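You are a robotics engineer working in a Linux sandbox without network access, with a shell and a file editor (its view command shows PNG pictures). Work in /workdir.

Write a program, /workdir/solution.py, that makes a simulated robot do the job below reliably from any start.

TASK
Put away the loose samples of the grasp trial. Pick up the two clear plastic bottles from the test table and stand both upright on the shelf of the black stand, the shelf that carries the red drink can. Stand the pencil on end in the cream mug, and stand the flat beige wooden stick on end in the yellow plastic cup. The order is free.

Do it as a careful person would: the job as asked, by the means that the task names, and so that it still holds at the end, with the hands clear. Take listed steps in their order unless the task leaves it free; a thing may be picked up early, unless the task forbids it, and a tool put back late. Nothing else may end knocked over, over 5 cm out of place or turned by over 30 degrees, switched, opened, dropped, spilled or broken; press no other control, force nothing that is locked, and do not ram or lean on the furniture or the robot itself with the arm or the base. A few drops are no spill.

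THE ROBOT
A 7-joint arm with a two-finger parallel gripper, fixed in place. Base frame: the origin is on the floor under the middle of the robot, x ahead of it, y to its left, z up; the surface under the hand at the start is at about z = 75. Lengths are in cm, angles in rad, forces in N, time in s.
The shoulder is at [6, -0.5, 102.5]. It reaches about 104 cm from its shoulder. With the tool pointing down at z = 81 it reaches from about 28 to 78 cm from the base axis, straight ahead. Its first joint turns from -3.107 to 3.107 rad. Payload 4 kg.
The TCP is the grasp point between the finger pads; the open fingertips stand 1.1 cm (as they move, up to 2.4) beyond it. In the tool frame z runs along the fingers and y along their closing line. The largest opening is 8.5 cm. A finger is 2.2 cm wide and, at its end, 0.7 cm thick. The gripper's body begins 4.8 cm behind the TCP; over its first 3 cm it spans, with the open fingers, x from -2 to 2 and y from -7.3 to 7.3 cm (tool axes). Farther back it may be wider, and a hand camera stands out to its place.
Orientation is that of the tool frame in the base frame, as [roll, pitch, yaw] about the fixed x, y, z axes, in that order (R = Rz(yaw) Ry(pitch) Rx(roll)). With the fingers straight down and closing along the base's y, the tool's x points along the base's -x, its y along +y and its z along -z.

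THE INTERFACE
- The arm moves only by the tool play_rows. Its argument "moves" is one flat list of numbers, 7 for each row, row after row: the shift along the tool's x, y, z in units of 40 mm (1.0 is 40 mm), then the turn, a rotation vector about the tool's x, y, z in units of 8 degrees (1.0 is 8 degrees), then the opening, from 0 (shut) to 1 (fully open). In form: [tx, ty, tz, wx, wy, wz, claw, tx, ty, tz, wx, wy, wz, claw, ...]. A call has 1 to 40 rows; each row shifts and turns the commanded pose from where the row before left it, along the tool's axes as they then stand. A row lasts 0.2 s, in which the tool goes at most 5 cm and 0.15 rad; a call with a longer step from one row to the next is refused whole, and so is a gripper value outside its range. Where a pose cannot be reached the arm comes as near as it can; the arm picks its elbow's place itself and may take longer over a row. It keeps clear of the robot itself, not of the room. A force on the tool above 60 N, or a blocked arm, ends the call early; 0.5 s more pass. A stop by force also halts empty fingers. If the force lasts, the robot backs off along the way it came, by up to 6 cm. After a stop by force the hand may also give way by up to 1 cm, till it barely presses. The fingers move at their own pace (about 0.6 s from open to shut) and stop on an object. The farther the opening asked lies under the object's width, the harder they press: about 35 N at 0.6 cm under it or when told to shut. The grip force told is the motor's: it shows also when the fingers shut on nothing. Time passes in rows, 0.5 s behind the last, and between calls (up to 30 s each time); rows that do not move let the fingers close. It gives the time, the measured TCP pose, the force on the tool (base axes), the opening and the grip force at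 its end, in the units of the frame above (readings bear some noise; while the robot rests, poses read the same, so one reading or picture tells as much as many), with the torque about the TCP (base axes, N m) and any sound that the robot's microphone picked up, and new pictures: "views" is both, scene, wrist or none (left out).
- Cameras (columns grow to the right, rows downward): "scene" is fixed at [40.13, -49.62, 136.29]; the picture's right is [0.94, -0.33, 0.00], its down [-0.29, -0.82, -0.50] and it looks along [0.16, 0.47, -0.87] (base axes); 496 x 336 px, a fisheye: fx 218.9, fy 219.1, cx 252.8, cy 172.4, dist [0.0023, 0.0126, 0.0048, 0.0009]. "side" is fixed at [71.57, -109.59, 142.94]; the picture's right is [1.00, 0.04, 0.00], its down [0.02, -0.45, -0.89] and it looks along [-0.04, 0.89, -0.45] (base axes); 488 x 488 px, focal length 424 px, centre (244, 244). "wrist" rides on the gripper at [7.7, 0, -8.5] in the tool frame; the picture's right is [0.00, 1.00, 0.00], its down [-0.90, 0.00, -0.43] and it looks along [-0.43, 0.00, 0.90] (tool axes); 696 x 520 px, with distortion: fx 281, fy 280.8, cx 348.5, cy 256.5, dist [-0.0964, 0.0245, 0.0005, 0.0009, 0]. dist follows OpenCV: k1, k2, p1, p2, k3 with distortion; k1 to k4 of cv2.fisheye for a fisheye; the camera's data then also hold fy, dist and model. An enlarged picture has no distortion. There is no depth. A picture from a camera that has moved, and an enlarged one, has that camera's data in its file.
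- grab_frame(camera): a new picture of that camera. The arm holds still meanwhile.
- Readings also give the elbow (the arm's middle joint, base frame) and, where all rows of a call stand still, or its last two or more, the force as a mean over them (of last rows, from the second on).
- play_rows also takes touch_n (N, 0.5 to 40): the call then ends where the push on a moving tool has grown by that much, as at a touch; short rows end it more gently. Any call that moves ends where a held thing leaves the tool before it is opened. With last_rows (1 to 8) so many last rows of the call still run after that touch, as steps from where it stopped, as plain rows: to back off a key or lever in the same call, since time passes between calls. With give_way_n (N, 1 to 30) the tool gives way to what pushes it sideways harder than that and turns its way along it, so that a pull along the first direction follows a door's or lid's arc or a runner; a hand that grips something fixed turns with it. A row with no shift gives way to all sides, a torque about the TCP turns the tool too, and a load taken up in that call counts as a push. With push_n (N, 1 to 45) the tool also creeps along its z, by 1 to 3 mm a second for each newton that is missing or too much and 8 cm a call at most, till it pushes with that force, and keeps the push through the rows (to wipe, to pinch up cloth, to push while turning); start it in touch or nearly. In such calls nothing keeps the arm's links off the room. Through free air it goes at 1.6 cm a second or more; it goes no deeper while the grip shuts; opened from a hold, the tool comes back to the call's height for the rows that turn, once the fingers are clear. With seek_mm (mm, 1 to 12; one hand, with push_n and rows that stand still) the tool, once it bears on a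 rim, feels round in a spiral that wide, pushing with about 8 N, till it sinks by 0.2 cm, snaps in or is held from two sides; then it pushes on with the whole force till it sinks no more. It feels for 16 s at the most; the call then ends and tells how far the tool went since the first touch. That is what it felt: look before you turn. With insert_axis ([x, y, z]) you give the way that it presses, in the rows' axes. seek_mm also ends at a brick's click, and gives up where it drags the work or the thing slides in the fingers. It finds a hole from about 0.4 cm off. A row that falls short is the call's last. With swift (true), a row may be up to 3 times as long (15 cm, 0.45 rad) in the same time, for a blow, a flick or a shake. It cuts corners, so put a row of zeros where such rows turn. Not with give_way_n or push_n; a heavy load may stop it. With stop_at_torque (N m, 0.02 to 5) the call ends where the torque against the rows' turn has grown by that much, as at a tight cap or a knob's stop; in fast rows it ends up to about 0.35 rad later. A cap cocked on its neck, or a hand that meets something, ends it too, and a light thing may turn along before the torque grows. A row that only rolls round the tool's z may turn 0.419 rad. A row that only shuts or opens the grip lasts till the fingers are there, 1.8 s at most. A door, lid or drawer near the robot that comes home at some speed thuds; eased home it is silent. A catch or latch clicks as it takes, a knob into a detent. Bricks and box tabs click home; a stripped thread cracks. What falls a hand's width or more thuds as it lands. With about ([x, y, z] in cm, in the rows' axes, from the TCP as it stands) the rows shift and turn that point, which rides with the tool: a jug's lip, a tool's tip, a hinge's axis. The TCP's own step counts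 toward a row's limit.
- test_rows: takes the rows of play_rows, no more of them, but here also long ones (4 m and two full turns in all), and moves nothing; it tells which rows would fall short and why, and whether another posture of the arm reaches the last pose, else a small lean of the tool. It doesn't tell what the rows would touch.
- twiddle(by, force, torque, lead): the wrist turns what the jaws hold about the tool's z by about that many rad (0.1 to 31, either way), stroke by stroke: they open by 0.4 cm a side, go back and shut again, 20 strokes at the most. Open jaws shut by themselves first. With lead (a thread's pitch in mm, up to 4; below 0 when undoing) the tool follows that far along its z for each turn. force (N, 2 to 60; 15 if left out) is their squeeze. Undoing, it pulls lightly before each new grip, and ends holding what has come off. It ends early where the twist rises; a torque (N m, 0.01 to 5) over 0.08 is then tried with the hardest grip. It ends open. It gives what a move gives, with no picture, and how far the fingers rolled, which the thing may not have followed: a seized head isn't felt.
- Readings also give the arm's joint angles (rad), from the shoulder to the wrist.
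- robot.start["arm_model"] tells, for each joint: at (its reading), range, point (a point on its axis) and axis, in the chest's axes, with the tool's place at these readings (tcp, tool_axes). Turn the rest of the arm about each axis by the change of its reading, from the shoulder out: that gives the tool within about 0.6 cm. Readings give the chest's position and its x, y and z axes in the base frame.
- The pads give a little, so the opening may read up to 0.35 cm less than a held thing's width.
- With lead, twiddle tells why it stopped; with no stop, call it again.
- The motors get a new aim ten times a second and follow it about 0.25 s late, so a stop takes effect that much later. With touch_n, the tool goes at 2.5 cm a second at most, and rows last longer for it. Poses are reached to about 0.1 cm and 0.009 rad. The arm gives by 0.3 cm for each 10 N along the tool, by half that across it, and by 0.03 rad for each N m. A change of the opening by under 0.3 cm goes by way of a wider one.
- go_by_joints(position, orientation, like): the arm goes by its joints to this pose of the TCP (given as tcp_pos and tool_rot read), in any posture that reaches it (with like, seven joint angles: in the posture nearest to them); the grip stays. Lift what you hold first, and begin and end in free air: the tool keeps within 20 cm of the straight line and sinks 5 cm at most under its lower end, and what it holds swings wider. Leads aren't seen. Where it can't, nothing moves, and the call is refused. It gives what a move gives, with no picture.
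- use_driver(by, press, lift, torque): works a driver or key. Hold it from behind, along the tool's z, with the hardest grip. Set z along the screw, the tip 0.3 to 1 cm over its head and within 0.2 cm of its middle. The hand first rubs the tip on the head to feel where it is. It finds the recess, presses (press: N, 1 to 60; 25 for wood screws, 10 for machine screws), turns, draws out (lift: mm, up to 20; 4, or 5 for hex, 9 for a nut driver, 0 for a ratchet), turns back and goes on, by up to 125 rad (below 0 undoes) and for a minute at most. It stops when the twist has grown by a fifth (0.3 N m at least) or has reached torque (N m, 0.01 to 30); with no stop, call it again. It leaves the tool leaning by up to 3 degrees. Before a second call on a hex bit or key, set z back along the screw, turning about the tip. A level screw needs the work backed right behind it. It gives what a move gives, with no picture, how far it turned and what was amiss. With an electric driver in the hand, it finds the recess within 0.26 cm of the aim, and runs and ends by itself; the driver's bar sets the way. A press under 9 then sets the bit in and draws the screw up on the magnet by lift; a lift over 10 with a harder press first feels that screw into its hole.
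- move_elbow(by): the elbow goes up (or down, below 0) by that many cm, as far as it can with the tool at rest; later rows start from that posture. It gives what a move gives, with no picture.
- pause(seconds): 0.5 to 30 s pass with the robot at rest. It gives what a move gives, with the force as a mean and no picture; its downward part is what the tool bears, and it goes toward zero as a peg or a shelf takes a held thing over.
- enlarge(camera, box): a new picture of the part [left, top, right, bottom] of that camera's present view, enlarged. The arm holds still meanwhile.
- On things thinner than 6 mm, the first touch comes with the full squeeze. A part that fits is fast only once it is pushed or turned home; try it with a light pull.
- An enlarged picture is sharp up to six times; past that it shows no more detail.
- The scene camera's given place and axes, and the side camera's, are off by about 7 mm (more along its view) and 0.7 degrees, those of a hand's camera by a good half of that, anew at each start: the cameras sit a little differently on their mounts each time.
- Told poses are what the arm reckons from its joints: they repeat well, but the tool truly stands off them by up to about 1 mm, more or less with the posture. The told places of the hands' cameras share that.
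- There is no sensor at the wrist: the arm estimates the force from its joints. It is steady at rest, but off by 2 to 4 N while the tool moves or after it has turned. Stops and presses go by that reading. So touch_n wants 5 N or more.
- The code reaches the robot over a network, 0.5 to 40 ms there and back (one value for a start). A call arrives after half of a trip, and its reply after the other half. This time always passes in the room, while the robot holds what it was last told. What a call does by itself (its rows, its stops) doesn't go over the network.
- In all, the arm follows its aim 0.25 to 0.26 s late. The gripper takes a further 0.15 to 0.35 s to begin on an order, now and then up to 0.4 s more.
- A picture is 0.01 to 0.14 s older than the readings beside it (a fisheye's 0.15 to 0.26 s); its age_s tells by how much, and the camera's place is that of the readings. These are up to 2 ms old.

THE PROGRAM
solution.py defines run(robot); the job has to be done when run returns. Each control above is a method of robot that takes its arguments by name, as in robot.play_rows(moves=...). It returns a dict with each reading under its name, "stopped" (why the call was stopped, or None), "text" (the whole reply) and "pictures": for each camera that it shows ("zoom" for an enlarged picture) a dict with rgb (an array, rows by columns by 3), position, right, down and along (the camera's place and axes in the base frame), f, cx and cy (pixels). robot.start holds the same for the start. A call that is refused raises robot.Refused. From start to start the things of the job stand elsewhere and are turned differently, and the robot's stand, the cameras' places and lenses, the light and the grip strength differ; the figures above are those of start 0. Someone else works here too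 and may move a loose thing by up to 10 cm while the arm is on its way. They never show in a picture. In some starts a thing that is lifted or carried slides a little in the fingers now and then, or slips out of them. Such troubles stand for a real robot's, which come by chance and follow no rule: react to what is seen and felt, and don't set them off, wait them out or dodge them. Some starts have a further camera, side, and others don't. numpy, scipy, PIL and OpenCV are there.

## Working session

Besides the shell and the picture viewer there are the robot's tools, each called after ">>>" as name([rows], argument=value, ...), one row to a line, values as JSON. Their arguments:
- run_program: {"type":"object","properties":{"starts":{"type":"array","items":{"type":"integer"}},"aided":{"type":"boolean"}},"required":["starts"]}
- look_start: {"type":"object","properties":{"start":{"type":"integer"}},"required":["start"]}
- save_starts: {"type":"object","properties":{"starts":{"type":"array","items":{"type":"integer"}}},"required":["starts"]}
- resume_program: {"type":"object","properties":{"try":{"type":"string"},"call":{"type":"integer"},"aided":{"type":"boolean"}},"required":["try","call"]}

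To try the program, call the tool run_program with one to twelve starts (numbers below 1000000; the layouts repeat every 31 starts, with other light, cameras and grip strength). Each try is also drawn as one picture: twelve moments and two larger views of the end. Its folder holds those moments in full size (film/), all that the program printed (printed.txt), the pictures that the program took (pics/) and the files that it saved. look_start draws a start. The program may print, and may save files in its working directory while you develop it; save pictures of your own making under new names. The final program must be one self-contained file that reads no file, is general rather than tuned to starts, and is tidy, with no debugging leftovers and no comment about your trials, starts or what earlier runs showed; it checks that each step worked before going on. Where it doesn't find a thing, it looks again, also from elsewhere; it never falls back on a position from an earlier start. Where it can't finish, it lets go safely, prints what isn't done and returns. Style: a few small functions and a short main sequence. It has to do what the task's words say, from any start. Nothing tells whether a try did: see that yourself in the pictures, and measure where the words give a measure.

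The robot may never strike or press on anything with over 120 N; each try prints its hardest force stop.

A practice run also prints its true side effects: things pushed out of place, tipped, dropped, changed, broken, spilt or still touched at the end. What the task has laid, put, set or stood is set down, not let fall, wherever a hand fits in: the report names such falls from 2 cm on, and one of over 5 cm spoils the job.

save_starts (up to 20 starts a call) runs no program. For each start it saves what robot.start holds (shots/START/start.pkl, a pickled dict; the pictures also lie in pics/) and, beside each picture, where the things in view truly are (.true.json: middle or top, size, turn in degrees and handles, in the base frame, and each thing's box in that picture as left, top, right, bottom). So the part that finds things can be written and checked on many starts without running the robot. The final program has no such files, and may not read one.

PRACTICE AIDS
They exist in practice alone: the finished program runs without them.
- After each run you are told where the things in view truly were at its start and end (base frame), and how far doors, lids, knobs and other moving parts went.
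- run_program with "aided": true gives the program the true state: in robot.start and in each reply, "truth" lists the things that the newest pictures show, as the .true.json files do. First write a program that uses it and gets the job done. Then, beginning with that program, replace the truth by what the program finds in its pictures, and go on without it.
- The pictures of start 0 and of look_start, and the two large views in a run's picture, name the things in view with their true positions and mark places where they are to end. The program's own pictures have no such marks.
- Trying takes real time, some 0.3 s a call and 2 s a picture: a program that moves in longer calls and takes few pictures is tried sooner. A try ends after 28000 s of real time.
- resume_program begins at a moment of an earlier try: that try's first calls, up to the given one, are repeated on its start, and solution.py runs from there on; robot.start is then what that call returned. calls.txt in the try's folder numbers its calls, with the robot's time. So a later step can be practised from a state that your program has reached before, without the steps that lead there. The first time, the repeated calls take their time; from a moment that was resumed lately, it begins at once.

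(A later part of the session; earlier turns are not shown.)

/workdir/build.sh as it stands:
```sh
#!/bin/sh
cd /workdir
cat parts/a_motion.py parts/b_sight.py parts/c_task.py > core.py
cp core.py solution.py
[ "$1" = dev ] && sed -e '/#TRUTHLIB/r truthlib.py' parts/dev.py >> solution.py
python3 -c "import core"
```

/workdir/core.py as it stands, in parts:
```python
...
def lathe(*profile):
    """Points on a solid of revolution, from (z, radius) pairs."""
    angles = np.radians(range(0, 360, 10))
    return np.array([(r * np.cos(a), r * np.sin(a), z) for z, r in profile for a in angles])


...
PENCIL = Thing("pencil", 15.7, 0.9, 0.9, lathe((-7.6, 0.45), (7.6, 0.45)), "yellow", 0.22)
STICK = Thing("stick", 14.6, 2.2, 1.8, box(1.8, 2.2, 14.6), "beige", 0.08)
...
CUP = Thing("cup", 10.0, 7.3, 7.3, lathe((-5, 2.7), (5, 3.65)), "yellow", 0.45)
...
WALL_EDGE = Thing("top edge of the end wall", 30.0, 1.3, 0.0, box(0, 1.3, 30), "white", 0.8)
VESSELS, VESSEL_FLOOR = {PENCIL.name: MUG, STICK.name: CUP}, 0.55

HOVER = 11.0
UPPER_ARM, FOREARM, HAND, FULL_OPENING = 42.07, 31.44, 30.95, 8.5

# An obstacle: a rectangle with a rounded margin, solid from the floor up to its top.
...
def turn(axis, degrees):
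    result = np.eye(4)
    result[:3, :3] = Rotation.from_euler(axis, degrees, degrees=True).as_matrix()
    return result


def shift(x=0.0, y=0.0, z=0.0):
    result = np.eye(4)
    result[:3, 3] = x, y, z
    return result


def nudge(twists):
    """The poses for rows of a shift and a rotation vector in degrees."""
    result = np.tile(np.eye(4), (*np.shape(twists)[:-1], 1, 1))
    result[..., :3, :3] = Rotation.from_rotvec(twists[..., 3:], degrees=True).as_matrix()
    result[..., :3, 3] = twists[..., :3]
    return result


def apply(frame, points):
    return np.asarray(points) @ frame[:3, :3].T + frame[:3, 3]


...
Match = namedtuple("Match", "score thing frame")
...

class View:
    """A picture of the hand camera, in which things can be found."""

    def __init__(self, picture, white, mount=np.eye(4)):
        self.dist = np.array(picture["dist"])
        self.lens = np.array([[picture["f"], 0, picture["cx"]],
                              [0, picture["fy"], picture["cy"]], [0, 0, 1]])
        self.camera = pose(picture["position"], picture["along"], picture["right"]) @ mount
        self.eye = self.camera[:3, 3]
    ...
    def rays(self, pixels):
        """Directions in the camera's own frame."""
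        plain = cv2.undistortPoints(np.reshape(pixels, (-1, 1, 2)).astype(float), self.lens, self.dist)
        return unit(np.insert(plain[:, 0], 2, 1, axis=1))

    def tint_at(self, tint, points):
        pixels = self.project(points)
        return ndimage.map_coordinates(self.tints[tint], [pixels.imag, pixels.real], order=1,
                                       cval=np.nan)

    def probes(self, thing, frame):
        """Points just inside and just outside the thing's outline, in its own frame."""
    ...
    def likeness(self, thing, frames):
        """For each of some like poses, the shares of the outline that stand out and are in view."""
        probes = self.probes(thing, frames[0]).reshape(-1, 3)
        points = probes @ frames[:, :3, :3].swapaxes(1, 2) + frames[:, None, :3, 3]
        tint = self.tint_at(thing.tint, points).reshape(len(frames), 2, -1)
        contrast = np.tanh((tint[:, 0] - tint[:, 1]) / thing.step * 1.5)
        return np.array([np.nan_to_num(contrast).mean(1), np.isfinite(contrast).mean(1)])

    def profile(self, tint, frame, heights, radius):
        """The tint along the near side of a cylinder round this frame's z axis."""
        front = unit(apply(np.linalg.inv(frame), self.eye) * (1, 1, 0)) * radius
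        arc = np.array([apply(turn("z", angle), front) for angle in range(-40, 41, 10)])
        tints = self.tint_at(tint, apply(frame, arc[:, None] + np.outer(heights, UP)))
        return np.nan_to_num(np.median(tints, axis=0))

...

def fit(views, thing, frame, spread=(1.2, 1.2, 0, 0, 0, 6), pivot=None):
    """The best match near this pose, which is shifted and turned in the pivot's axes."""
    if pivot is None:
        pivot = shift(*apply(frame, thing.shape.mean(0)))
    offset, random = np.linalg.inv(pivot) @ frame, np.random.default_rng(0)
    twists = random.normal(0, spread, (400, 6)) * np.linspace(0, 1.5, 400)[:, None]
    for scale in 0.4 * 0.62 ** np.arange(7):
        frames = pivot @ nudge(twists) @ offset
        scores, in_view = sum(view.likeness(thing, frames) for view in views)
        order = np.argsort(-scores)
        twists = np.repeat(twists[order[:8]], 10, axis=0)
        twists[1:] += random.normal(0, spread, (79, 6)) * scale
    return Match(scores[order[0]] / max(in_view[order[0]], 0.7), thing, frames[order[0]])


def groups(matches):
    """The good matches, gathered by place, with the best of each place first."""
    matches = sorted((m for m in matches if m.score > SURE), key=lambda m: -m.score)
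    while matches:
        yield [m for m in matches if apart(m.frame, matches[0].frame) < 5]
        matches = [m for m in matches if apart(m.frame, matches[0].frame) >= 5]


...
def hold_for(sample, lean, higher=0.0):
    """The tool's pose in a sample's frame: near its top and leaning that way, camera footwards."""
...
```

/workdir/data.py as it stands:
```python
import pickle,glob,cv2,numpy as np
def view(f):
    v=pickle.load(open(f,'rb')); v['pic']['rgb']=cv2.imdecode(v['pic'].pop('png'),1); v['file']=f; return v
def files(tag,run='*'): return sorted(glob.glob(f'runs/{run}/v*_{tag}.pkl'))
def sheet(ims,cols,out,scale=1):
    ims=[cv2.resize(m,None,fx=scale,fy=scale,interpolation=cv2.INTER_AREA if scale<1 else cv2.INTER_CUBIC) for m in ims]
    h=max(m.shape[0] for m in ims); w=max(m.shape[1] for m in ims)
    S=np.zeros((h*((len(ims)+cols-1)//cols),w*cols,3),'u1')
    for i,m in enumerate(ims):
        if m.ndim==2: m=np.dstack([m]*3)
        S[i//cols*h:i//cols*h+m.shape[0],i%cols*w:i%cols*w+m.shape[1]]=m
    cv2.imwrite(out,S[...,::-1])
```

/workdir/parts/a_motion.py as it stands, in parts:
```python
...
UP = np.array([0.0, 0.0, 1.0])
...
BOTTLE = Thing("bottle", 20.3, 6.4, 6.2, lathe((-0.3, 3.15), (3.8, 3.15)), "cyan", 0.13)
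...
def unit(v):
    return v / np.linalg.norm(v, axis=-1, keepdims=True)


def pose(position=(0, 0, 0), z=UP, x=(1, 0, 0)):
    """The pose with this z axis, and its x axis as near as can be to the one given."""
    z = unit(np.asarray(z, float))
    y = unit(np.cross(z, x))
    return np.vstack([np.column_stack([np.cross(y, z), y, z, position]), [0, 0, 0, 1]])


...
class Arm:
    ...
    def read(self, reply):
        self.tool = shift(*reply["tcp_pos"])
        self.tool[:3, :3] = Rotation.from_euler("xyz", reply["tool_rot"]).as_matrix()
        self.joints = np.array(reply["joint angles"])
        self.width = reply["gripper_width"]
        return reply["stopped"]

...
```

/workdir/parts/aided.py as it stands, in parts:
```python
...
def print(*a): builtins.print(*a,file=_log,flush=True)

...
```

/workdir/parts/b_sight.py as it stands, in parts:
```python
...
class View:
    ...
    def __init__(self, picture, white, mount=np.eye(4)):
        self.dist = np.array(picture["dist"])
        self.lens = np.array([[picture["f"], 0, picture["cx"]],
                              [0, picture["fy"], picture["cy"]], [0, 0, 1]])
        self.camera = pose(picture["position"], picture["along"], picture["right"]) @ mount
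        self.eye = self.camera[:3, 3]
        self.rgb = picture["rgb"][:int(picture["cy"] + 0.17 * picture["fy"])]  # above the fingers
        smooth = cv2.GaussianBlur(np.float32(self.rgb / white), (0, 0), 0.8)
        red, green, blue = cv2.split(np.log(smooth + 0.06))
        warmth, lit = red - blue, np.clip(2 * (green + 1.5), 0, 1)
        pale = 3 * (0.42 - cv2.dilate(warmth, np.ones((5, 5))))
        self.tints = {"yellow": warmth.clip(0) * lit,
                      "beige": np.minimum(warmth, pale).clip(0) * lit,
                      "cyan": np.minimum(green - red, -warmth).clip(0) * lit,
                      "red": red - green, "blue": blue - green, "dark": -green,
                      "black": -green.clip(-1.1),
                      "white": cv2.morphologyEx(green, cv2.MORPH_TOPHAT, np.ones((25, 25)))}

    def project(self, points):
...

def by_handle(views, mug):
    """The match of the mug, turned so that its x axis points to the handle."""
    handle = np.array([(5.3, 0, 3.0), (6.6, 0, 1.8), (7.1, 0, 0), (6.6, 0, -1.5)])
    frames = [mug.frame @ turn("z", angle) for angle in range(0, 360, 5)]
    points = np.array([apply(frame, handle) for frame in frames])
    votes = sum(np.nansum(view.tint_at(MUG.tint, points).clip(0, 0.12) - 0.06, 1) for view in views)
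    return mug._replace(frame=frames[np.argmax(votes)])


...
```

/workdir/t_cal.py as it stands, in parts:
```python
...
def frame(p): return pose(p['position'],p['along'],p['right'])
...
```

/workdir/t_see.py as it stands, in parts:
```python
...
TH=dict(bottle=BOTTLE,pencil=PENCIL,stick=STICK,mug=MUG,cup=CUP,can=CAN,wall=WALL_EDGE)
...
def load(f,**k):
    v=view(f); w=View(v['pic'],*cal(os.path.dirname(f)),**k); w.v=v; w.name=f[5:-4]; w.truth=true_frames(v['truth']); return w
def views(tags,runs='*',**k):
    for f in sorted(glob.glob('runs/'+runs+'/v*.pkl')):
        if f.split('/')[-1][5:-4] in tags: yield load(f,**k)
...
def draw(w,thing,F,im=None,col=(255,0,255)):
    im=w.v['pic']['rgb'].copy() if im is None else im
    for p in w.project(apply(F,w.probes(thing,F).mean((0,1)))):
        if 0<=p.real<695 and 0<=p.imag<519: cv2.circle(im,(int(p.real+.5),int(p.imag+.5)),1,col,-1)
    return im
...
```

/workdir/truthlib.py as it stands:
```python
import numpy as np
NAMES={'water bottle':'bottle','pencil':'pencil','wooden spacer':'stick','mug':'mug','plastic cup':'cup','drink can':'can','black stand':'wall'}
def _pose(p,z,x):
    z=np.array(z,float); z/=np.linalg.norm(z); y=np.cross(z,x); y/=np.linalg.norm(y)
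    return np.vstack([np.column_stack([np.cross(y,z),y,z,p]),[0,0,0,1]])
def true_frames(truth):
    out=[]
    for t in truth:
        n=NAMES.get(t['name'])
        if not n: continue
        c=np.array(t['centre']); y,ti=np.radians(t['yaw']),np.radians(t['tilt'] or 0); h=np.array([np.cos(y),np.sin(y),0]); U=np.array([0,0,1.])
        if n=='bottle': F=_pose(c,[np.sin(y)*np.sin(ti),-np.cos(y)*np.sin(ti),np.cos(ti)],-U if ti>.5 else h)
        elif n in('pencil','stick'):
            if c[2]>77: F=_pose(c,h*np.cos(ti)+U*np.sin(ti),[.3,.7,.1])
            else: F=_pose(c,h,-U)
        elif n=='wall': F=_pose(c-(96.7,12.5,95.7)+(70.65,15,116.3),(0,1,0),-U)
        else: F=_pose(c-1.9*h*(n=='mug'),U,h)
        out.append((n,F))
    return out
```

```bash
cd /workdir && cat > t4.py <<'E'
from t_see import *
def by_foot(view, frame, thing, grip):
    frames = [frame @ shift(z=grip) @ turn("y", angle) @ shift(z=-grip) for angle in range(-60, 26)]
    across = [(0, y, thing.shape[:, 2].min()) for y in (-0.9, -0.25, 0, 0.25, 0.9)]
    tint = view.tint_at(thing.tint, np.array([apply(f, across) for f in frames]))
    ridge = np.nan_to_num(tint[:, 1:4].max(1) - tint[:, ::4].mean(1)) / thing.step
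    return range(-60,26)[np.argmax(np.cumsum(ridge.clip(0,1) - 0.4))],ridge
for n,a,b,F,Gt in pickle.load(open('pairs.pkl','rb')):
    if n!='pencil': continue
    A,B=load(a),load(b)
    T0,T1=A.v['tool'],B.v['tool']; th=TH[n]
    loc=np.linalg.inv(T0)@F; z=loc[:3,2]*(1,0,1); z*=-np.sign(z[0]); lean=np.degrees(np.arcsin(-z[2])); N=np.linalg.inv(hold_for(th,lean))
    r=by_foot(B,T1@N,th,3.8)
    print(B.name,round(lean),by_foot(A,T0@N,th,3.8)[0],r[0],apply(np.linalg.inv(T1@N),Gt[:3,3]),''.join('%d'%min(9,max(0,x*3)) for x in r[1]))
E
python3 t4.py
```

```text
012_start0/v030_carry 25 4 4 [ 0.09 -0.04 -0.41] 99999999999999999999999999999999999999999999999999999999877877752000000000000000000000
012_start28/v036_carry 25 4 5 [-0.1   0.04 -0.43] 99999999999999999999999999999999999999999999999999999999997777776300000000000000000000
013_start11/v028_carry 25 3 4 [ 0.1  -0.   -0.07] 99999999999999999999999999999999999999999999999999999999877777763000000000000000000000
013_start12/v036_carry 25 4 4 [-0.03 -0.14 -0.32] 89899999999999999999999999999999999999999999999999999999766667773000000000000000000000
013_start13/v028_carry 25 4 3 [ 0.09 -0.07 -0.11] 99999999999999999999999999999999999999999999999999999987877887510000000000000000000000
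013_start14/v028_carry 25 2 1 [-0.08 -0.03  0.42] 99889999999999999999999999999999999999999999600000000013455555100000000000000000000000
013_start15/v028_carry 25 4 2 [-0.05 -0.12  0.35] 99999999999999999999999999999999999999999999920000000003455555400000000000000000000000
013_start17/v028_carry 25 5 4 [ 0.01 -0.13 -0.26] 99999999999999999999999999999999999999999999999999999999877666543100000000000000000000
013_start18/v028_carry 15 5 7 [-0.04 -0.06 -0.26] 88999999999999999999999999999999999999999999999999999999977777887762000000000000000000
013_start19/v122_carry 35 3 -1 [ 0.27  0.02 -0.06] 44444455555666677777778888999999999999999999998100000024554100000000000000000000000000
013_start28/v034_carry 25 5 4 [-0.12  0.05  0.1 ] 99999999999999999999999999999999999999999999999500000000014555554100000000000000000000
013_start6/v036_carry 8 3 3 [-0.03  0.05  0.09] 99999999999999999999999999999999999999940000000000001455556655510000000000000000000000
013_start8/v028_carry 25 4 4 [-0.07  0.08  0.01] 89999888889999999999999999999999999999999999999999999998777887752000000000000000000000
013_start9/v028_carry 25 4 2 [ 0.15  0.08 -0.15] 99999999999999999999999999999999999999999999999999999997777776310000000000000011223221
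```

```bash
cd /workdir && python3 - <<'E'
def sub(f,a,b):
    s=open(f).read(); assert s.count(a)==1,(f,a,s.count(a)); open(f,'w').write(s.replace(a,b))
A='parts/a_motion.py';B='parts/b_sight.py'; C='parts/c_task.py'
sub(B,'''                      "black": -green.clip(-1.1),
''','''                      "black": -green.clip(-1.1),
                      "edge": np.linalg.norm(np.gradient(smooth, axis=1), axis=2) ** 0.5,
''')
sub(B,'''def by_handle(''','''def by_sides(view, sample, frame):
    """A held sample's frame, set by the two straight sides of its outline."""
    span, radius = ((-0.5, 4), 3.15) if sample.name == BOTTLE.name else ((-6, 3.3), 1.17)
    eye, normals = apply(np.linalg.inv(frame), view.eye), []
    for side in (-radius, radius):
        places = itertools.product(np.linspace(0.4, 1.5, 120) * side, repeat=2)
        ends = np.array([np.transpose([(0, 0), ys, span]) for ys in places])
        lines = apply(frame, np.linspace(ends[:, 0], ends[:, 1], 40))
        inner, outer = (view.tint_at(sample.tint, lines + frame[:3, 1] * side * step)
                        for step in (-0.1, 0.1))
        evidence = np.tanh((inner - outer) / sample.step) + 4.5 * view.tint_at("edge", lines)
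        normal = unit(np.cross(*(ends[np.nansum(evidence, 0).argmax()] - eye)))
        normals.append(normal * np.sign(normal[1] * side))
    top = np.linalg.solve([*normals, UP], [*(np.array(normals) @ eye - radius), sample.length / 2])
    axis = np.cross(*normals)
    return frame @ pose(top, axis / axis[2]) @ shift(z=-sample.length / 2)


def by_foot(view, sample, frame):
    """A held thin sample's frame, turned in the fingers till its foot is where it is seen."""
    frames = [frame @ shift(z=sample.length / 4) @ turn("y", angle) @ shift(z=-sample.length / 4)
              for angle in range(-60, 26)]
    across = [(0, y * sample.width, -sample.length / 2 - 0.2) for y in (-1, -0.3, 0, 0.3, 1)]
    tint = view.tint_at(sample.tint, np.array([apply(frame, across) for frame in frames]))
    ridge = np.nan_to_num(tint[:, 1:4].max(1) - tint[:, ::4].mean(1)) / sample.step
    return frames[np.argmax(np.cumsum(ridge.clip(0, 1) - 0.3))]


def by_handle(''')
E
./build.sh dev; cat > t3.py <<'E'
from t_see import *
R={}
for n,a,b,F,Gt in pickle.load(open('pairs.pkl','rb')):
  A=load(a); T0=A.v['tool']; th=TH[n]
  loc=np.linalg.inv(T0)@F; z=loc[:3,2]*(1,0,1); z*=-np.sign(z[0]); lean=np.degrees(np.arcsin(-z[2])); N=np.linalg.inv(hold_for(th,lean)); o=[]
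  for B in A,load(b):
    T1=B.v['tool']; t=time.time(); M=(by_foot if n=='pencil' else by_sides)(B,th,T1@N); t=time.time()-t
    d=np.linalg.inv(T1@N)@M; e=apply(np.linalg.inv(M),(F if B is A else Gt)[:3,3]); o.append('%3.0f/%4.1f'%(np.degrees(d[0,2]),e[0]))
  R.setdefault(n,[]).append(' '.join(o))
for n in R: print(n,' |'.join(R[n]))
print(t)
E
python3 t3.py
```

```text
bottle -31/-1.5   2/ 0.4 | -0/ 0.3  -1/ 0.3 |-24/-1.2   3/ 0.7 | -0/ 0.4  -1/ 0.5 | -1/ 0.0   2/ 0.2 |  1/ 0.0  -0/ 0.2 |  2/ 0.4   2/ 0.5 |  1/ 0.3 -18/ 0.2 | -1/ 0.2   4/ 0.4 |-22/-1.2   1/ 0.3 | -1/ 0.2  -1/ 0.0 | -1/ 0.1   2/ 0.3 | -1/ 0.1  -1/ 0.3 |  1/-0.1   1/-0.1 | -1/-0.2  -2/-0.1 |  1/ 0.1   2/ 0.2 | -2/ 0.0   1/ 0.2 |-14/-0.8   2/ 0.3 | -1/ 0.2  -1/ 0.2 |  2/ 0.2 -16/ 0.1 | -2/ 0.1  -2/-0.1 |-31/-1.6   2/ 0.3 | -0/ 0.1  -0/ 0.2 |-17/-1.0  -4/ 0.3 |  0/-0.1 -18/ 0.2 |  0/-0.0   0/ 0.1 | -0/ 0.2   1/ 0.2 | -1/ 0.0  -1/ 0.2 |  2/ 0.3   2/ 0.3 |  1/ 0.2  -1/ 0.2
pencil   1/ 0.1   1/ 0.2 |  1/ 0.0   2/ 0.1 | -0/ 0.0   1/ 0.2 |  0/-0.0   1/ 0.0 |  1/ 0.0  -1/ 0.0 | -1/-0.1  -2/-0.2 |  1/ 0.0  -1/-0.1 |  1/ 0.0   1/ 0.1 |  1/-0.0   3/ 0.2 |  0/-0.0  -4/-0.0 |  2/ 0.0   1/-0.0 | -2/-0.2  -2/-0.2 |  1/-0.0   0/-0.1 |  0/-0.1  21/ 1.6
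stick  -3/-0.3  -0/-0.1 | -3/-0.4  -1/-0.0 |  1/-0.6  -4/-0.0 | -0/-0.7  -0/-0.3 |  0/-0.6   2/-0.0 | -1/-0.7  -2/ 0.0 |  2/-0.6  -2/-0.1 | -2/-0.5  -2/ 0.0 |  0/-0.6  -1/-0.2 | -1/-0.4   1/ 0.5 |  1/-0.6  -6/ 0.1 | -0/-0.7  -3/ 0.0 |  2/-0.8  -2/-0.2
0.2838120460510254
```

```bash
cd /workdir && python3 - <<'E'
B='parts/b_sight.py'
s=open(B).read(); a=s.index('def by_sides'); b=s.index('def by_handle')
s=s[:a]+'''def by_sides(view, sample, frame):
    """A held sample's frame, set by the two straight and nearly mirrored sides of its outline."""
    span, radius = ((0, 3.8), 3.2) if sample.name == BOTTLE.name else ((-6, 3.3), 1.17)
    widths = itertools.product(np.linspace(0.4, 1.4, 100) * radius, repeat=2)
    ends = np.array([np.transpose([(0, 0), pair, span]) for pair in widths])
    sides, scores, normals = [ends, ends * (1, -1, 1)], [], []
    for ends in sides:
        lines = np.linspace(ends[:, 0], ends[:, 1], 40)
        inner, outer, edge = (view.tint_at(tint, apply(frame, lines * (1, scale, 1))) for tint, scale
                              in ((sample.tint, 0.9), (sample.tint, 1.1), ("edge", 1)))
        evidence = np.tanh((inner - outer) / sample.step) + 4.5 * edge
        scores.append(np.nanmean(evidence, axis=0).reshape(100, 100))
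    eye = apply(np.linalg.inv(frame), view.eye)
    for ends, own, other in zip(sides, scores, scores[::-1]):
        line = ends[np.argmax(own + ndimage.maximum_filter(other, int(80 / radius)))]
        normal = unit(np.cross(*(line - eye)))
        normals.append(normal * np.sign(normal[1] * line[0, 1]))
    top = np.linalg.solve([*normals, UP], [*(np.array(normals) @ eye - radius), sample.length / 2])
    axis = np.cross(*normals)
    return frame @ pose(top, axis / axis[2]) @ shift(z=-sample.length / 2)


def by_foot(view, sample, frame):
    """A held thin sample's frame, turned in the fingers till its foot is where it is seen."""
    frames = [frame @ shift(z=sample.length / 4) @ turn("y", angle) @ shift(z=-sample.length / 4)
              for angle in range(-60, 16)]
    across = [(0, y * sample.width, -sample.length / 2 - 0.2) for y in (-1, -0.3, 0, 0.3, 1)]
    tint = view.tint_at(sample.tint, np.array([apply(frame, across) for frame in frames]))
    ridge = tint[:, 1:4].max(1) - tint[:, ::4].max(1) > 0.8 * sample.step
    return frames[np.argmax(np.cumsum(ridge - 0.3))]


'''+s[b:]
open(B,'w').write(s)
E
./build.sh dev; python3 t3.py
```

```text
bottle  -0/ 0.2   2/ 0.3 |  1/ 0.2   0/ 0.2 | -0/ 0.2   3/ 0.5 |  2/ 0.3  -1/ 0.3 |  2/ 0.0   2/-0.0 |  2/-0.1   1/ 0.0 |  2/ 0.3   3/ 0.4 |  2/ 0.2 -24/-0.3 | -1/ 0.1   4/ 0.2 |  1/ 0.1   0/ 0.1 |  0/ 0.1  -0/-0.1 | -0/-0.0   1/ 0.1 | -1/-0.1   1/ 0.2 |  2/-0.2   1/-0.2 | -0/-0.3  -0/-0.5 |  0/-0.1   3/ 0.0 | -1/-0.1   2/ 0.1 |-14/-0.9   2/ 0.2 | -2/-0.0   0/-0.2 |  2/ 0.1 -16/-0.1 | -2/ 0.0   1/-0.1 |-16/-1.0   3/ 0.2 |  1/-0.0   0/ 0.1 |  2/-0.0  -4/ 0.1 |  2/-0.2 -20/ 0.0 | -1/-0.2   2/-0.0 |  1/ 0.1   1/ 0.1 |  0/-0.1   2/ 0.2 |  1/ 0.1   1/ 0.1 |  1/ 0.0   1/ 0.1
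pencil  -0/ 0.0   0/ 0.1 |  1/ 0.0   2/ 0.1 | -1/-0.1  -0/ 0.1 |  0/-0.0   0/-0.0 |  1/ 0.0  -1/ 0.0 | -2/-0.2  -2/-0.2 |  0/-0.1  -1/-0.1 |  1/ 0.0   1/ 0.1 |  1/-0.0   2/ 0.1 |  0/-0.0  -4/-0.0 |  2/ 0.0   1/-0.0 | -2/-0.2  -2/-0.2 | -0/-0.1   0/-0.1 |  0/-0.1  -1/ 0.1
stick  -3/-0.3  -0/-0.1 | -4/-0.4  -2/-0.0 |  1/-0.6  -3/-0.1 | -1/-0.6  -0/-0.3 | -1/-0.5   1/ 0.0 | -0/-0.7  -2/ 0.0 |  2/-0.5  -2/ 0.0 | -2/-0.4  -3/ 0.0 |  0/-0.5  -0/-0.2 | -1/-0.3   1/ 0.5 |  0/-0.5  -6/ 0.1 |  0/-0.7  -2/ 0.0 |  1/-0.8  -2/-0.1
0.2216503620147705
```

```bash
cd /workdir && cat > t4.py <<'E'
from t_see import *
ims=[]
P=[p for p in pickle.load(open('pairs.pkl','rb')) if p[0]=='bottle']
for i,k in ((17,0),(21,0),(7,1),(24,1),(8,1),(2,1)):
  n,a,b,F,Gt=P[i]
  A=load(a); T0=A.v['tool']; th=TH[n]
  loc=np.linalg.inv(T0)@F; z=loc[:3,2]*(1,0,1); z*=-np.sign(z[0]); lean=np.degrees(np.arcsin(-z[2])); N=np.linalg.inv(hold_for(th,lean))
  B=load((a,b)[k]); M=by_sides(B,th,B.v['tool']@N)
  im=draw(B,th._replace(name='x',shape=lathe((0,3.2),(3.8,3.2))),M); im=draw(B,th._replace(name='x',shape=lathe((8.85,1.55),(10.15,1.55))),M,im)
  ims.append(im[:380,178:518])
sheet(ims,3,'pics/a.png',1.3)
E
python3 t4.py
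```

```text
(no output)
```

View /workdir/pics/a.png

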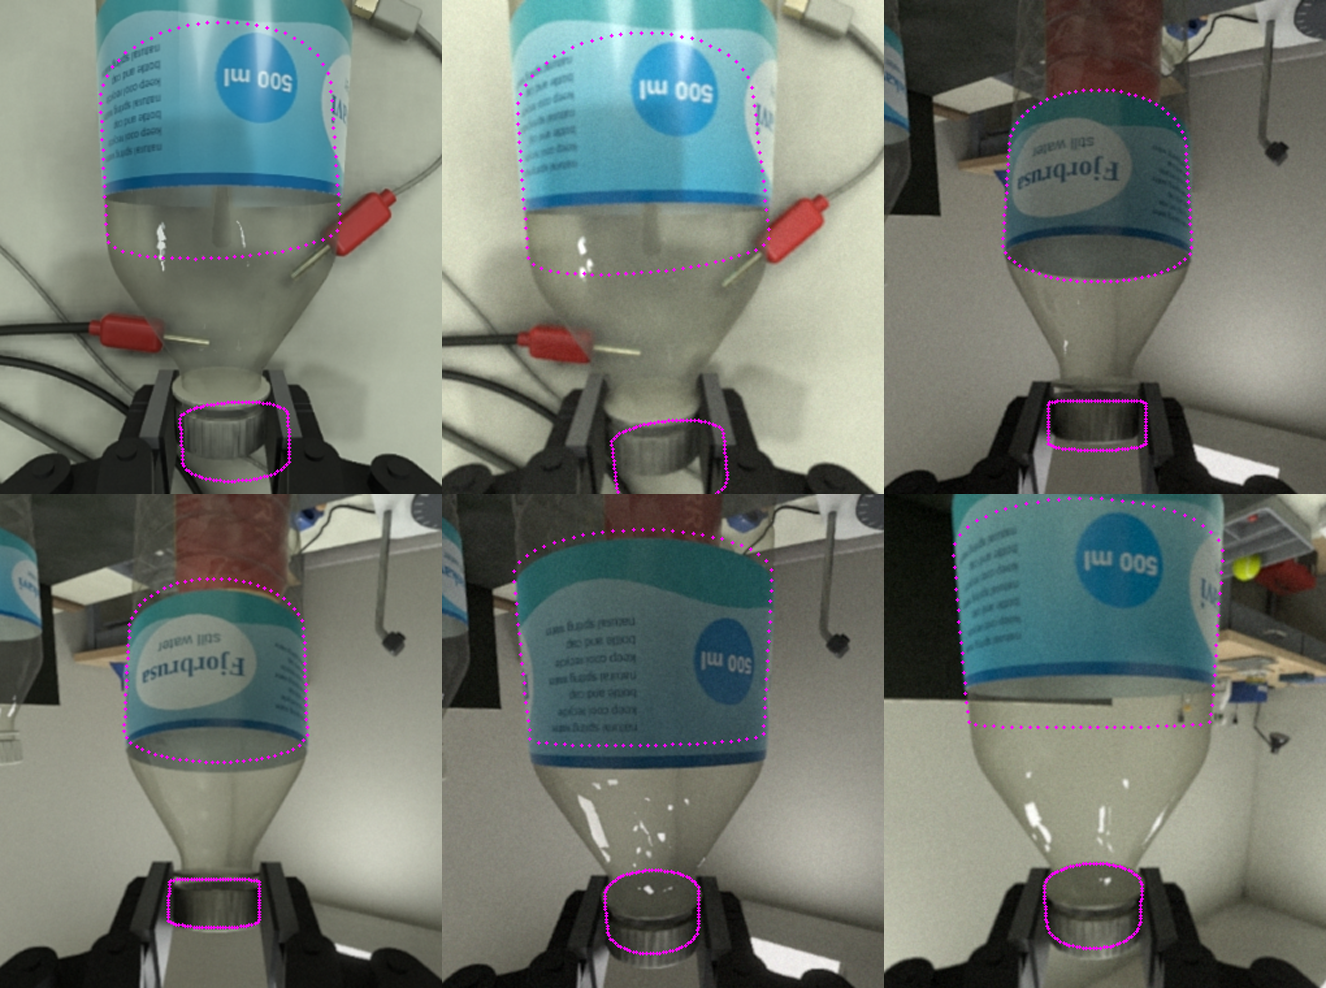

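```bash
cd /workdir && cp parts/b_sight.py parts/b_old.txt && python3 - <<'E'
B='parts/b_sight.py'
s=open(B).read(); a=s.index('def by_sides'); b=s.index('def by_handle')
s=s[:a]+'''def follow(view, frame, before, match):
    """Where a held sample now is: slid and turned from this frame till it looks as it did before."""
    sample, heights = match.thing, match.thing.shape[:, 2]
    skin = near_side(apply(np.linalg.inv(match.frame), before.eye), sample.height / 2,
                     np.linspace(heights.min() - 0.4, heights.max() + 0.4, 60)).reshape(-1, 3)
    known = {tint: before.tint_at(tint, apply(match.frame, skin)) for tint in (sample.tint, "blue")}

    def score(frames):
        changes = [np.fmin(abs(view.tint_at(tint, apply(frames, skin)) - known[tint]), 3 * sample.step)
                   for tint in known]
        rim = apply(frames, view.probes(sample, frames[0]).mean((0, 1)))
        return EW * np.nan_to_num(view.tint_at("edge", rim)).mean(1) - np.mean(changes, (0, 2))

    spread = (0, 0.05, 0, 0, 25, 0) if sample is PENCIL else (0.7, 0.1, 0.4, 0.5, 15, 0)
    for count in 2000, 200:
        frame = search(score, frame, spread, frame @ shift(z=GRIPS[sample.name]), count)
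        spread = np.divide(spread, 3)
    return frame


'''+s[b:]
a=s.index('def fit('); b=s.index('def groups')
s=s[:a]+'''def search(score, frame, spread, pivot, count=400):
    """The best scoring pose near this one, which is shifted and turned in the pivot's axes."""
    offset, random = np.linalg.inv(pivot) @ frame, np.random.default_rng(0)
    twists = random.normal(0, spread, (count, 6)) * np.linspace(0, 1.5, count)[:, None]
    for scale in 0.4 * 0.62 ** np.arange(7):
        frames = pivot @ nudge(twists) @ offset
        order = np.argsort(-score(frames))
        twists = np.repeat(twists[order[:8]], 10, axis=0)
        twists[1:] += random.normal(0, spread, (79, 6)) * scale
    return frames[order[0]]


def fit(views, thing, frame, spread=(1.2, 1.2, 0, 0, 0, 6), pivot=None):
    """The match near this pose whose outline stands out best in these views."""
    def likeness(frames):
        return sum(view.likeness(thing, frames) for view in views)

    if pivot is None:
        pivot = shift(*apply(frame, thing.shape.mean(0)))
    frame = search(lambda frames: likeness(frames)[0], frame, spread, pivot)
    score, in_view = likeness(frame[None])[:, 0]
    return Match(score / max(in_view, 0.7), thing, frame)


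'''+s[b:]
s=s.replace('''        points = probes @ frames[:, :3, :3].swapaxes(1, 2) + frames[:, None, :3, 3]
        tint = self.tint_at(thing.tint, points)''','''        tint = self.tint_at(thing.tint, apply(frames, probes))''')
s=s.replace('''        front = unit(apply(np.linalg.inv(frame), self.eye) * (1, 1, 0)) * radius
        arc = np.array([apply(turn("z", angle), front) for angle in range(-40, 41, 10)])
        tints = self.tint_at(tint, apply(frame, arc[:, None] + np.outer(heights, UP)))
        return np.nan_to_num(np.median(tints, axis=0))''','''        skin = near_side(apply(np.linalg.inv(frame), self.eye), radius, heights)[2:-2]
        return np.nan_to_num(np.median(self.tint_at(tint, apply(frame, skin)), axis=0))''')
s=s.replace('''class View:''','''EW = 1


def near_side(eye, radius, heights):
    """A grid of points on the side of a cylinder round the z axis that faces the eye."""
    front = unit(eye * (1, 1, 0)) * radius + np.outer(heights, UP)
    return np.array([apply(turn("z", angle), front) for angle in range(-60, 61, 10)])


class View:''')
s=s.replace('np.linalg.norm(np.gradient(smooth, axis=1), axis=2) ** 0.5','np.square(np.gradient(smooth, axis=(0, 1))).sum((0, 3)) ** 0.25')
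open(B,'w').write(s)
A='parts/a_motion.py'; s=open(A).read()
s=s.replace('''    return np.asarray(points) @ frame[:3, :3].T + frame[:3, 3]''','''    """Points given in a frame (or in each of a stack of frames), in the frame outside it."""
    origin = frame[:3, 3] if frame.ndim == 2 else frame[:, None, :3, 3]
    return np.asarray(points) @ frame[..., :3, :3].swapaxes(-1, -2) + origin''')
s=s.replace('''STICK.name: CUP}, 0.55
''','''STICK.name: CUP}, 0.55
# Where along its length each sample is gripped: a bottle by the cap, since its thin body would not
# bear the squeeze, and the others high enough for the fingers to stay over the vessel's rim.
GRIPS = {BOTTLE.name: 9.5, PENCIL.name: 3.8, STICK.name: 4.85}
''')
open(A,'w').write(s)
E
./build.sh dev; cat > t3.py <<'E'
from t_see import *
import core; core.EW=float(sys.argv[1])
R={}; rg=np.random.default_rng(1)
for n,a,b,F,Gt in pickle.load(open('pairs.pkl','rb')):
    A=load(a); T0=A.v['tool']; th=TH[n]
    loc=np.linalg.inv(T0)@F; z=loc[:3,2]*(1,0,1); z*=-np.sign(z[0]); lean=np.degrees(np.arcsin(-z[2])); N=np.linalg.inv(hold_for(th,lean)); o=[]
    m=fit([A],th,T0@N); d0=np.linalg.inv(T0@N)@m.frame
    m=Match(1,th._replace(shape=th.shape+UP*d0[2,3]),m.frame@shift(z=-d0[2,3])); N1=np.linalg.inv(T0)@m.frame
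    B=load(b); T1=B.v['tool']
    for k in (0,1):
        g=shift(z=GRIPS[n]); P=g@nudge(np.array([.8*(n!='pencil'),0,.3*(n!='pencil'),0,-18,0])*k*(-.5 if abs(apply(np.linalg.inv(T1@N),Gt[:3,3])[0])>1 else 1))@np.linalg.inv(g)
        t=time.time(); M=follow(B,T1@N1@P,A,m); t=time.time()-t
        d=np.linalg.inv(T1@N)@M; e=apply(np.linalg.inv(M),Gt[:3,3]); o.append('%3.0f/%4.1f'%(np.degrees(d[0,2]),e[0]))
    R.setdefault(n,[]).append(' '.join(o))
for n in R: print(n,' |'.join(R[n]))
print(t)
E
python3 t3.py 1 > o0.txt & python3 t3.py 2.5 > o1.txt; wait; cat o0.txt o1.txt
```

```text
bottle  -2/ 0.4  -2/-0.1 |  0/ 0.2   1/ 0.2 | -0/ 0.6  -4/ 0.5 | -1/ 0.4   7/ 0.5 | -3/ 0.1  -1/ 0.1 | -1/ 0.1   2/ 0.0 | -1/-0.1  -2/-1.7 |-17/ 0.2 -18/ 0.2 |  1/ 0.3   1/ 0.3 | -4/ 0.2   0/ 0.3 |  0/-0.0  -0/-0.0 | -2/ 0.2  -1/-0.3 | -2/ 0.2   1/ 0.2 | -1/-0.1  -0/-0.1 | -2/-0.2   4/-0.1 | -0/ 0.1  -2/-0.4 |  4/ 0.2   7/ 0.3 | -1/ 0.3  -1/ 0.3 |  0/ 0.1   2/ 0.1 |-22/-0.0 -22/-0.1 |  2/ 0.0   1/-0.2 | -5/ 0.2  -4/ 0.1 | -1/ 0.1   0/ 0.1 | -8/ 0.2  -8/ 0.2 |-19/ 0.2 -21/ 0.2 |  0/ 0.0   2/ 0.0 | -0/-0.0  -1/-0.2 | -0/ 0.1   0/ 0.1 | -0/-0.1  -3/-0.6 |  0/ 0.1   3/ 0.2
pencil -10/ 0.3 -19/ 0.4 | -4/-0.2  -4/-0.1 | -6/-0.1  -8/-0.2 | -3/-0.9  -3/-0.5 |-13/-0.3 -11/-0.3 | -7/ 0.3  -7/ 0.4 | -4/ 0.2  -1/-0.2 | -6/ 0.1  -6/ 0.1 |-10/ 0.6  -7/ 0.3 | -6/-0.6  -4/-1.5 | -0/-0.5  -2/-0.3 | -6/-1.2  -2/-1.6 |-12/ 0.3 -14/ 0.4 | -8/-1.0 -16/-0.1
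stick  -2/-0.2  -2/-0.1 | -1/-0.1  -1/-0.2 | -3/-0.1  -2/-0.1 | -3/-0.4  -3/-0.3 | -1/-0.1  -1/-0.1 | -0/-0.1  -1/-0.1 | -1/-0.0  -0/-0.1 | -2/-0.1  -2/-0.2 | -1/-0.3  -1/-0.4 | -6/ 0.4  -3/ 0.4 |-10/-0.0  -6/-0.1 | -3/-0.1  -4/-0.1 | -7/ 0.4  -2/-0.0
0.34477901458740234
bottle  -2/ 0.4  -2/ 0.4 | -1/ 0.2   2/ 0.2 |  2/ 0.6  -2/ 0.6 |  1/ 0.4  -4/-2.1 | -4/ 0.1  -2/ 0.1 |  0/ 0.1   0/ 0.1 | -1/-0.1  -3/-1.7 |-17/ 0.2 -18/ 0.2 |  1/ 0.2   4/ 0.3 | -7/ 0.1  -2/-0.4 | -1/-0.1  -1/-0.1 |  0/ 0.2  -3/ 0.2 | -1/ 0.2   0/ 0.2 | -1/-0.1   1/-0.0 | -1/-0.2   4/-0.1 | -0/ 0.1  -2/-0.4 |  7/ 0.3   0/-0.7 | -2/ 0.3   1/ 0.4 |  0/ 0.1  -1/-0.4 |-21/-0.1 -22/-0.1 |  0/-0.0  -4/-0.3 | -5/ 0.2  -2/ 0.2 | -2/ 0.1   2/ 0.1 | -7/ 0.2  -6/ 0.3 |-18/ 0.1 -19/ 0.1 |  2/ 0.0   2/ 0.0 | -2/ 0.4  -1/-0.4 | -1/ 0.1   6/ 0.3 | -0/ 0.3  -4/-2.2 |  0/ 0.1   6/ 0.3
pencil -10/ 0.2 -21/ 0.4 |-10/-0.5 -12/-0.1 | -6/-0.9 -11/-0.5 | -7/-0.7  -5/-1.4 | -9/-0.4 -15/-0.1 | -9/-0.1  -8/-0.3 | -9/-0.0  -9/ 0.0 | -7/-0.2  -5/-0.0 |-13/-0.4 -12/ 0.5 |-11/-0.9 -10/-0.7 | -2/-0.4 -15/ 0.2 | -2/-1.7  -6/-1.7 |-14/ 0.3 -16/ 0.3 | -6/-1.8 -14/-0.6
stick  -2/-0.2  -1/-0.1 | -1/-0.2  -1/-0.2 | -6/-0.1  -3/-0.1 | -2/-0.3  -3/-0.3 | -0/-0.1  -1/-0.1 | -2/-0.0   0/-0.1 | -1/-0.1  -1/-0.1 | -2/-0.1  -2/-0.1 | -1/-0.3  -1/-0.3 | -4/ 0.3  -4/ 0.4 |-14/ 0.1  -9/-0.1 | -3/-0.0  -3/-0.0 | -7/ 0.5  -5/ 0.2
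0.3508265018463135
```

```bash
cd /workdir && cat > t4.py <<'E'
from t_see import *
def like_rays(a,b):
    sift=cv2.SIFT_create(contrastThreshold=float(sys.argv[1]))
    (pa,da),(pb,db)=(sift.detectAndCompute(np.ascontiguousarray(v.rgb),None) for v in(a,b))
    alike=[x for x,y in cv2.BFMatcher().knnMatch(da,db,k=2) if x.distance<.75*y.distance]
    return a.rays([pa[m.queryIdx].pt for m in alike]),b.rays([pb[m.trainIdx].pt for m in alike])
def by_label(view,frame,before,match):
    ra,rb=like_rays(before,view)
    cam=np.linalg.inv(match.frame)@before.camera; e=cam[:3,3]; d=ra@cam[:3,:3].T; d/=np.linalg.norm(d[:,:2],axis=1)[:,None]
    mid=-d[:,:2]@e[:2]; disc=mid**2-e[:2]@e[:2]+3.15**2
    P=e+d*(mid-np.sqrt(disc.clip(0)))[:,None]; ok=(disc>1)&(abs(P[:,2]-match.thing.shape[:,2].mean())<2)
    P,rb=P[ok],rb[ok]
    f=lambda t:np.append((unit(apply(np.linalg.inv(view.camera)@frame@nudge(t),P))-rb).ravel()*280,t/(5,.2,2,1,30,5))
    t=optimize.least_squares(f,np.zeros(6),loss='soft_l1').x; t=optimize.least_squares(f,t,loss='cauchy',f_scale=.5).x
    return frame@nudge(t),(np.linalg.norm(f(t)[:-6].reshape(-1,3),axis=1)<1.5).sum()
R={}
for n,a,b,F,Gt in pickle.load(open('pairs.pkl','rb')):
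    if n!='bottle': continue
    A=load(a); T0=A.v['tool']; th=TH[n]
    loc=np.linalg.inv(T0)@F; z=loc[:3,2]*(1,0,1); z*=-np.sign(z[0]); lean=np.degrees(np.arcsin(-z[2])); N=np.linalg.inv(hold_for(th,lean)); o=[]
    m=fit([A],th,T0@N); d0=np.linalg.inv(T0@N)@m.frame
    m=Match(1,th._replace(shape=th.shape+UP*d0[2,3]),T0@N)
    B=load(b); T1=B.v['tool']
    t=time.time(); M,k=by_label(B,T1@N,A,m); t=time.time()-t
    d=np.linalg.inv(T1@N)@M; e=apply(np.linalg.inv(M),Gt[:3,3])-apply(np.linalg.inv(T0@N),F[:3,3]); o.append('%4.1f/%4.1f n%d'%(np.degrees(d[0,2]),e[0],k))
    R.setdefault(n,[]).append(' '.join(o))
for n in R: print(n,' |'.join(R[n]))
print(t)
E
python3 t4.py .02; python3 t4.py .008
```

```text
bottle -0.3/-0.1 n37 |-0.3/-0.0 n32 | 0.1/ 0.1 n28 |-0.4/ 0.0 n52 |-0.2/-0.0 n26 | 0.2/ 0.1 n39 |-0.4/ 0.1 n37 |-17.3/ 0.0 n16 |-0.3/ 0.1 n18 |46.7/ 0.4 n3 | 0.0/-0.1 n74 |-0.2/ 0.0 n33 |-0.2/ 0.1 n64 |-0.1/ 0.0 n35 |-0.1/ 0.0 n46 | 0.2/-0.1 n15 |-0.2/-0.0 n35 |-0.4/ 0.1 n31 | 0.1/-0.0 n46 |55.3/-3.8 n2 |-0.2/-0.2 n84 |-0.1/ 0.1 n26 |-0.7/ 0.0 n46 |-3.6/ 0.2 n12 |-17.5/ 0.5 n20 |-0.0/ 0.1 n47 |-0.4/ 0.1 n43 | 0.0/ 0.2 n37 |-0.2/ 0.0 n42 | 0.1/ 0.0 n55
0.09300875663757324
bottle -0.2/-0.1 n37 |-0.3/-0.0 n33 |-0.3/ 0.1 n28 |-0.3/ 0.0 n52 |-0.4/-0.0 n27 | 0.2/ 0.1 n40 |-0.4/ 0.1 n42 |-16.1/ 0.1 n15 | 0.2/ 0.1 n26 |-0.6/-0.1 n11 | 0.0/-0.1 n74 |-0.2/ 0.0 n35 |-0.1/ 0.1 n64 |-0.1/ 0.0 n36 |-0.1/ 0.0 n45 | 0.2/-0.1 n15 |-0.2/-0.0 n35 |-0.3/ 0.1 n36 | 0.1/-0.0 n49 |55.6/-3.4 n3 |-0.2/-0.2 n84 |-0.0/ 0.1 n27 |-0.7/ 0.0 n46 |-6.5/ 0.1 n12 |29.3/ 0.9 n11 |-0.0/ 0.1 n49 |-0.3/ 0.1 n48 | 0.0/ 0.2 n37 |-0.4/ 0.0 n49 |-0.0/ 0.0 n59
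0.11356163024902344
```

```bash
cd /workdir && cat > t4.py <<'E'
from t_see import *
def by_label(view,frame,before,match):
    hs=match.thing.shape[:,2]
    skin=near_side(apply(np.linalg.inv(match.frame),before.eye),3.15,np.linspace(hs.min()-.2,hs.max()+.2,60))[1:-1].reshape(-1,3)
    def colours(view,frame):
        c=np.array([view.tint_at(t,apply(frame,skin)) for t in sys.argv[1].split(',')])
        return (c-np.nanmean(c,1,keepdims=True))/np.nanstd(c,1,keepdims=True)
    known=colours(before,match.frame)
    rough=fit([view],match.thing,frame,(2,.1,.5,0,10,0)); frame=rough.frame
    f=lambda t:np.append(np.nan_to_num(colours(view,frame@nudge(t))-known),t/(1,.1,1,.5,5,1))
    r=optimize.least_squares(f,np.zeros(6),loss='soft_l1',f_scale=.3,x_scale=(1,1,1,15,15,15))
    return frame@nudge(r.x),rough,np.abs(r.fun).mean()
R={}
for n,a,b,F,Gt in pickle.load(open('pairs.pkl','rb')):
    if n!='bottle': continue
    A=load(a); T0=A.v['tool']; th=TH[n]
    loc=np.linalg.inv(T0)@F; z=loc[:3,2]*(1,0,1); z*=-np.sign(z[0]); lean=np.degrees(np.arcsin(-z[2])); N=np.linalg.inv(hold_for(th,lean)); o=[]
    m=fit([A],th,T0@N); d0=np.linalg.inv(T0@N)@m.frame
    m=Match(1,th._replace(shape=th.shape+UP*d0[2,3]),T0@N)
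    B=load(b); T1=B.v['tool']
    t=time.time(); M,r,k=by_label(B,T1@N,A,m); t=time.time()-t
    d=np.linalg.inv(T1@N)@M; e=apply(np.linalg.inv(M),Gt[:3,3])-apply(np.linalg.inv(T0@N),F[:3,3]); o.append('%.0f(%.2f)>%4.1f/%4.1f r%.2f'%(np.degrees((np.linalg.inv(T1@N)@r.frame)[0,2]),r.score,np.degrees(d[0,2]),e[0],k))
    R.setdefault(n,[]).append(' '.join(o))
for n in R: print(n,' |'.join(R[n]))
print(t)
E
python3 t4.py red,blue > o0.txt & python3 t4.py red,blue,dark >o1.txt; wait; cat o0.txt o1.txt
```

```text
bottle -2(0.84)>-1.7/-0.6 r0.41 |0(0.95)> 0.4/ 0.0 r0.29 |-3(0.85)>-2.7/-0.6 r0.44 |1(0.92)> 1.0/ 0.1 r0.29 |-2(0.85)>-2.1/-0.8 r0.47 |-0(0.94)>-0.1/ 0.1 r0.26 |-2(0.95)>-2.3/-0.5 r0.39 |-1(0.43)>-0.9/ 3.5 r0.94 |-1(0.99)>-0.5/ 0.0 r0.23 |2(0.86)> 2.2/-0.3 r0.31 |0(0.98)> 0.5/ 0.0 r0.45 |-0(0.88)>-0.1/-0.0 r0.26 |0(0.94)> 0.3/ 0.1 r0.29 |-1(0.97)>-0.5/ 0.1 r0.24 |-0(0.95)>-0.5/-0.0 r0.27 |-1(0.94)>-0.6/-0.5 r0.46 |1(0.97)> 0.3/-0.0 r0.34 |-1(0.82)>-1.2/-0.2 r0.32 |2(0.94)> 1.5/-0.0 r0.29 |4(0.54)> 3.8/ 0.6 r0.75 |5(0.90)> 4.4/ 0.1 r0.35 |-2(0.85)>-2.1/-0.8 r0.48 |0(0.93)> 0.2/ 0.0 r0.24 |-6(0.50)>-6.5/ 1.3 r0.75 |-6(0.41)>-5.8/ 3.3 r0.91 |-0(0.95)>-0.4/ 0.0 r0.20 |-2(0.96)>-1.9/-0.4 r0.43 |0(0.95)> 0.6/ 0.2 r0.24 |-3(0.95)>-2.8/-0.6 r0.40 |-0(0.96)>-0.1/ 0.0 r0.24
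0.09977412223815918
bottle -2(0.84)>-1.8/-0.7 r0.52 |0(0.95)> 0.3/-0.0 r0.42 |-3(0.85)>-3.1/-0.8 r0.58 |1(0.92)> 1.0/ 0.1 r0.45 |-2(0.85)>-2.2/-0.7 r0.55 |-0(0.94)>-0.1/ 0.0 r0.51 |-2(0.95)>-2.4/-0.5 r0.51 |-1(0.43)>-0.8/ 3.3 r1.07 |-1(0.99)>-0.5/ 0.0 r0.42 |2(0.86)> 1.9/-0.6 r0.60 |0(0.98)> 0.5/-0.1 r0.73 |-0(0.88)>-0.1/-0.3 r0.47 |0(0.94)> 0.3/ 0.0 r0.46 |-1(0.97)>-0.5/-0.3 r0.48 |-0(0.95)>-0.5/ 0.0 r0.44 |-1(0.94)>-0.7/-0.5 r0.68 |1(0.97)> 0.3/-0.0 r0.60 |-1(0.82)>-1.3/-0.3 r0.51 |2(0.94)> 1.6/-0.0 r0.52 |4(0.54)> 3.9/ 0.6 r0.80 |5(0.90)> 4.7/ 0.1 r0.61 |-2(0.85)>-2.0/-0.8 r0.58 |0(0.93)> 0.3/ 0.0 r0.41 |-6(0.50)>-6.0/ 1.1 r0.68 |-6(0.41)>-5.6/ 3.4 r1.00 |-0(0.95)>-0.4/ 0.0 r0.37 |-2(0.96)>-1.9/-0.7 r0.61 |0(0.95)> 0.5/ 0.1 r0.38 |-3(0.95)>-3.0/-0.8 r0.54 |-0(0.96)>-0.1/ 0.0 r0.45
0.10576629638671875
```

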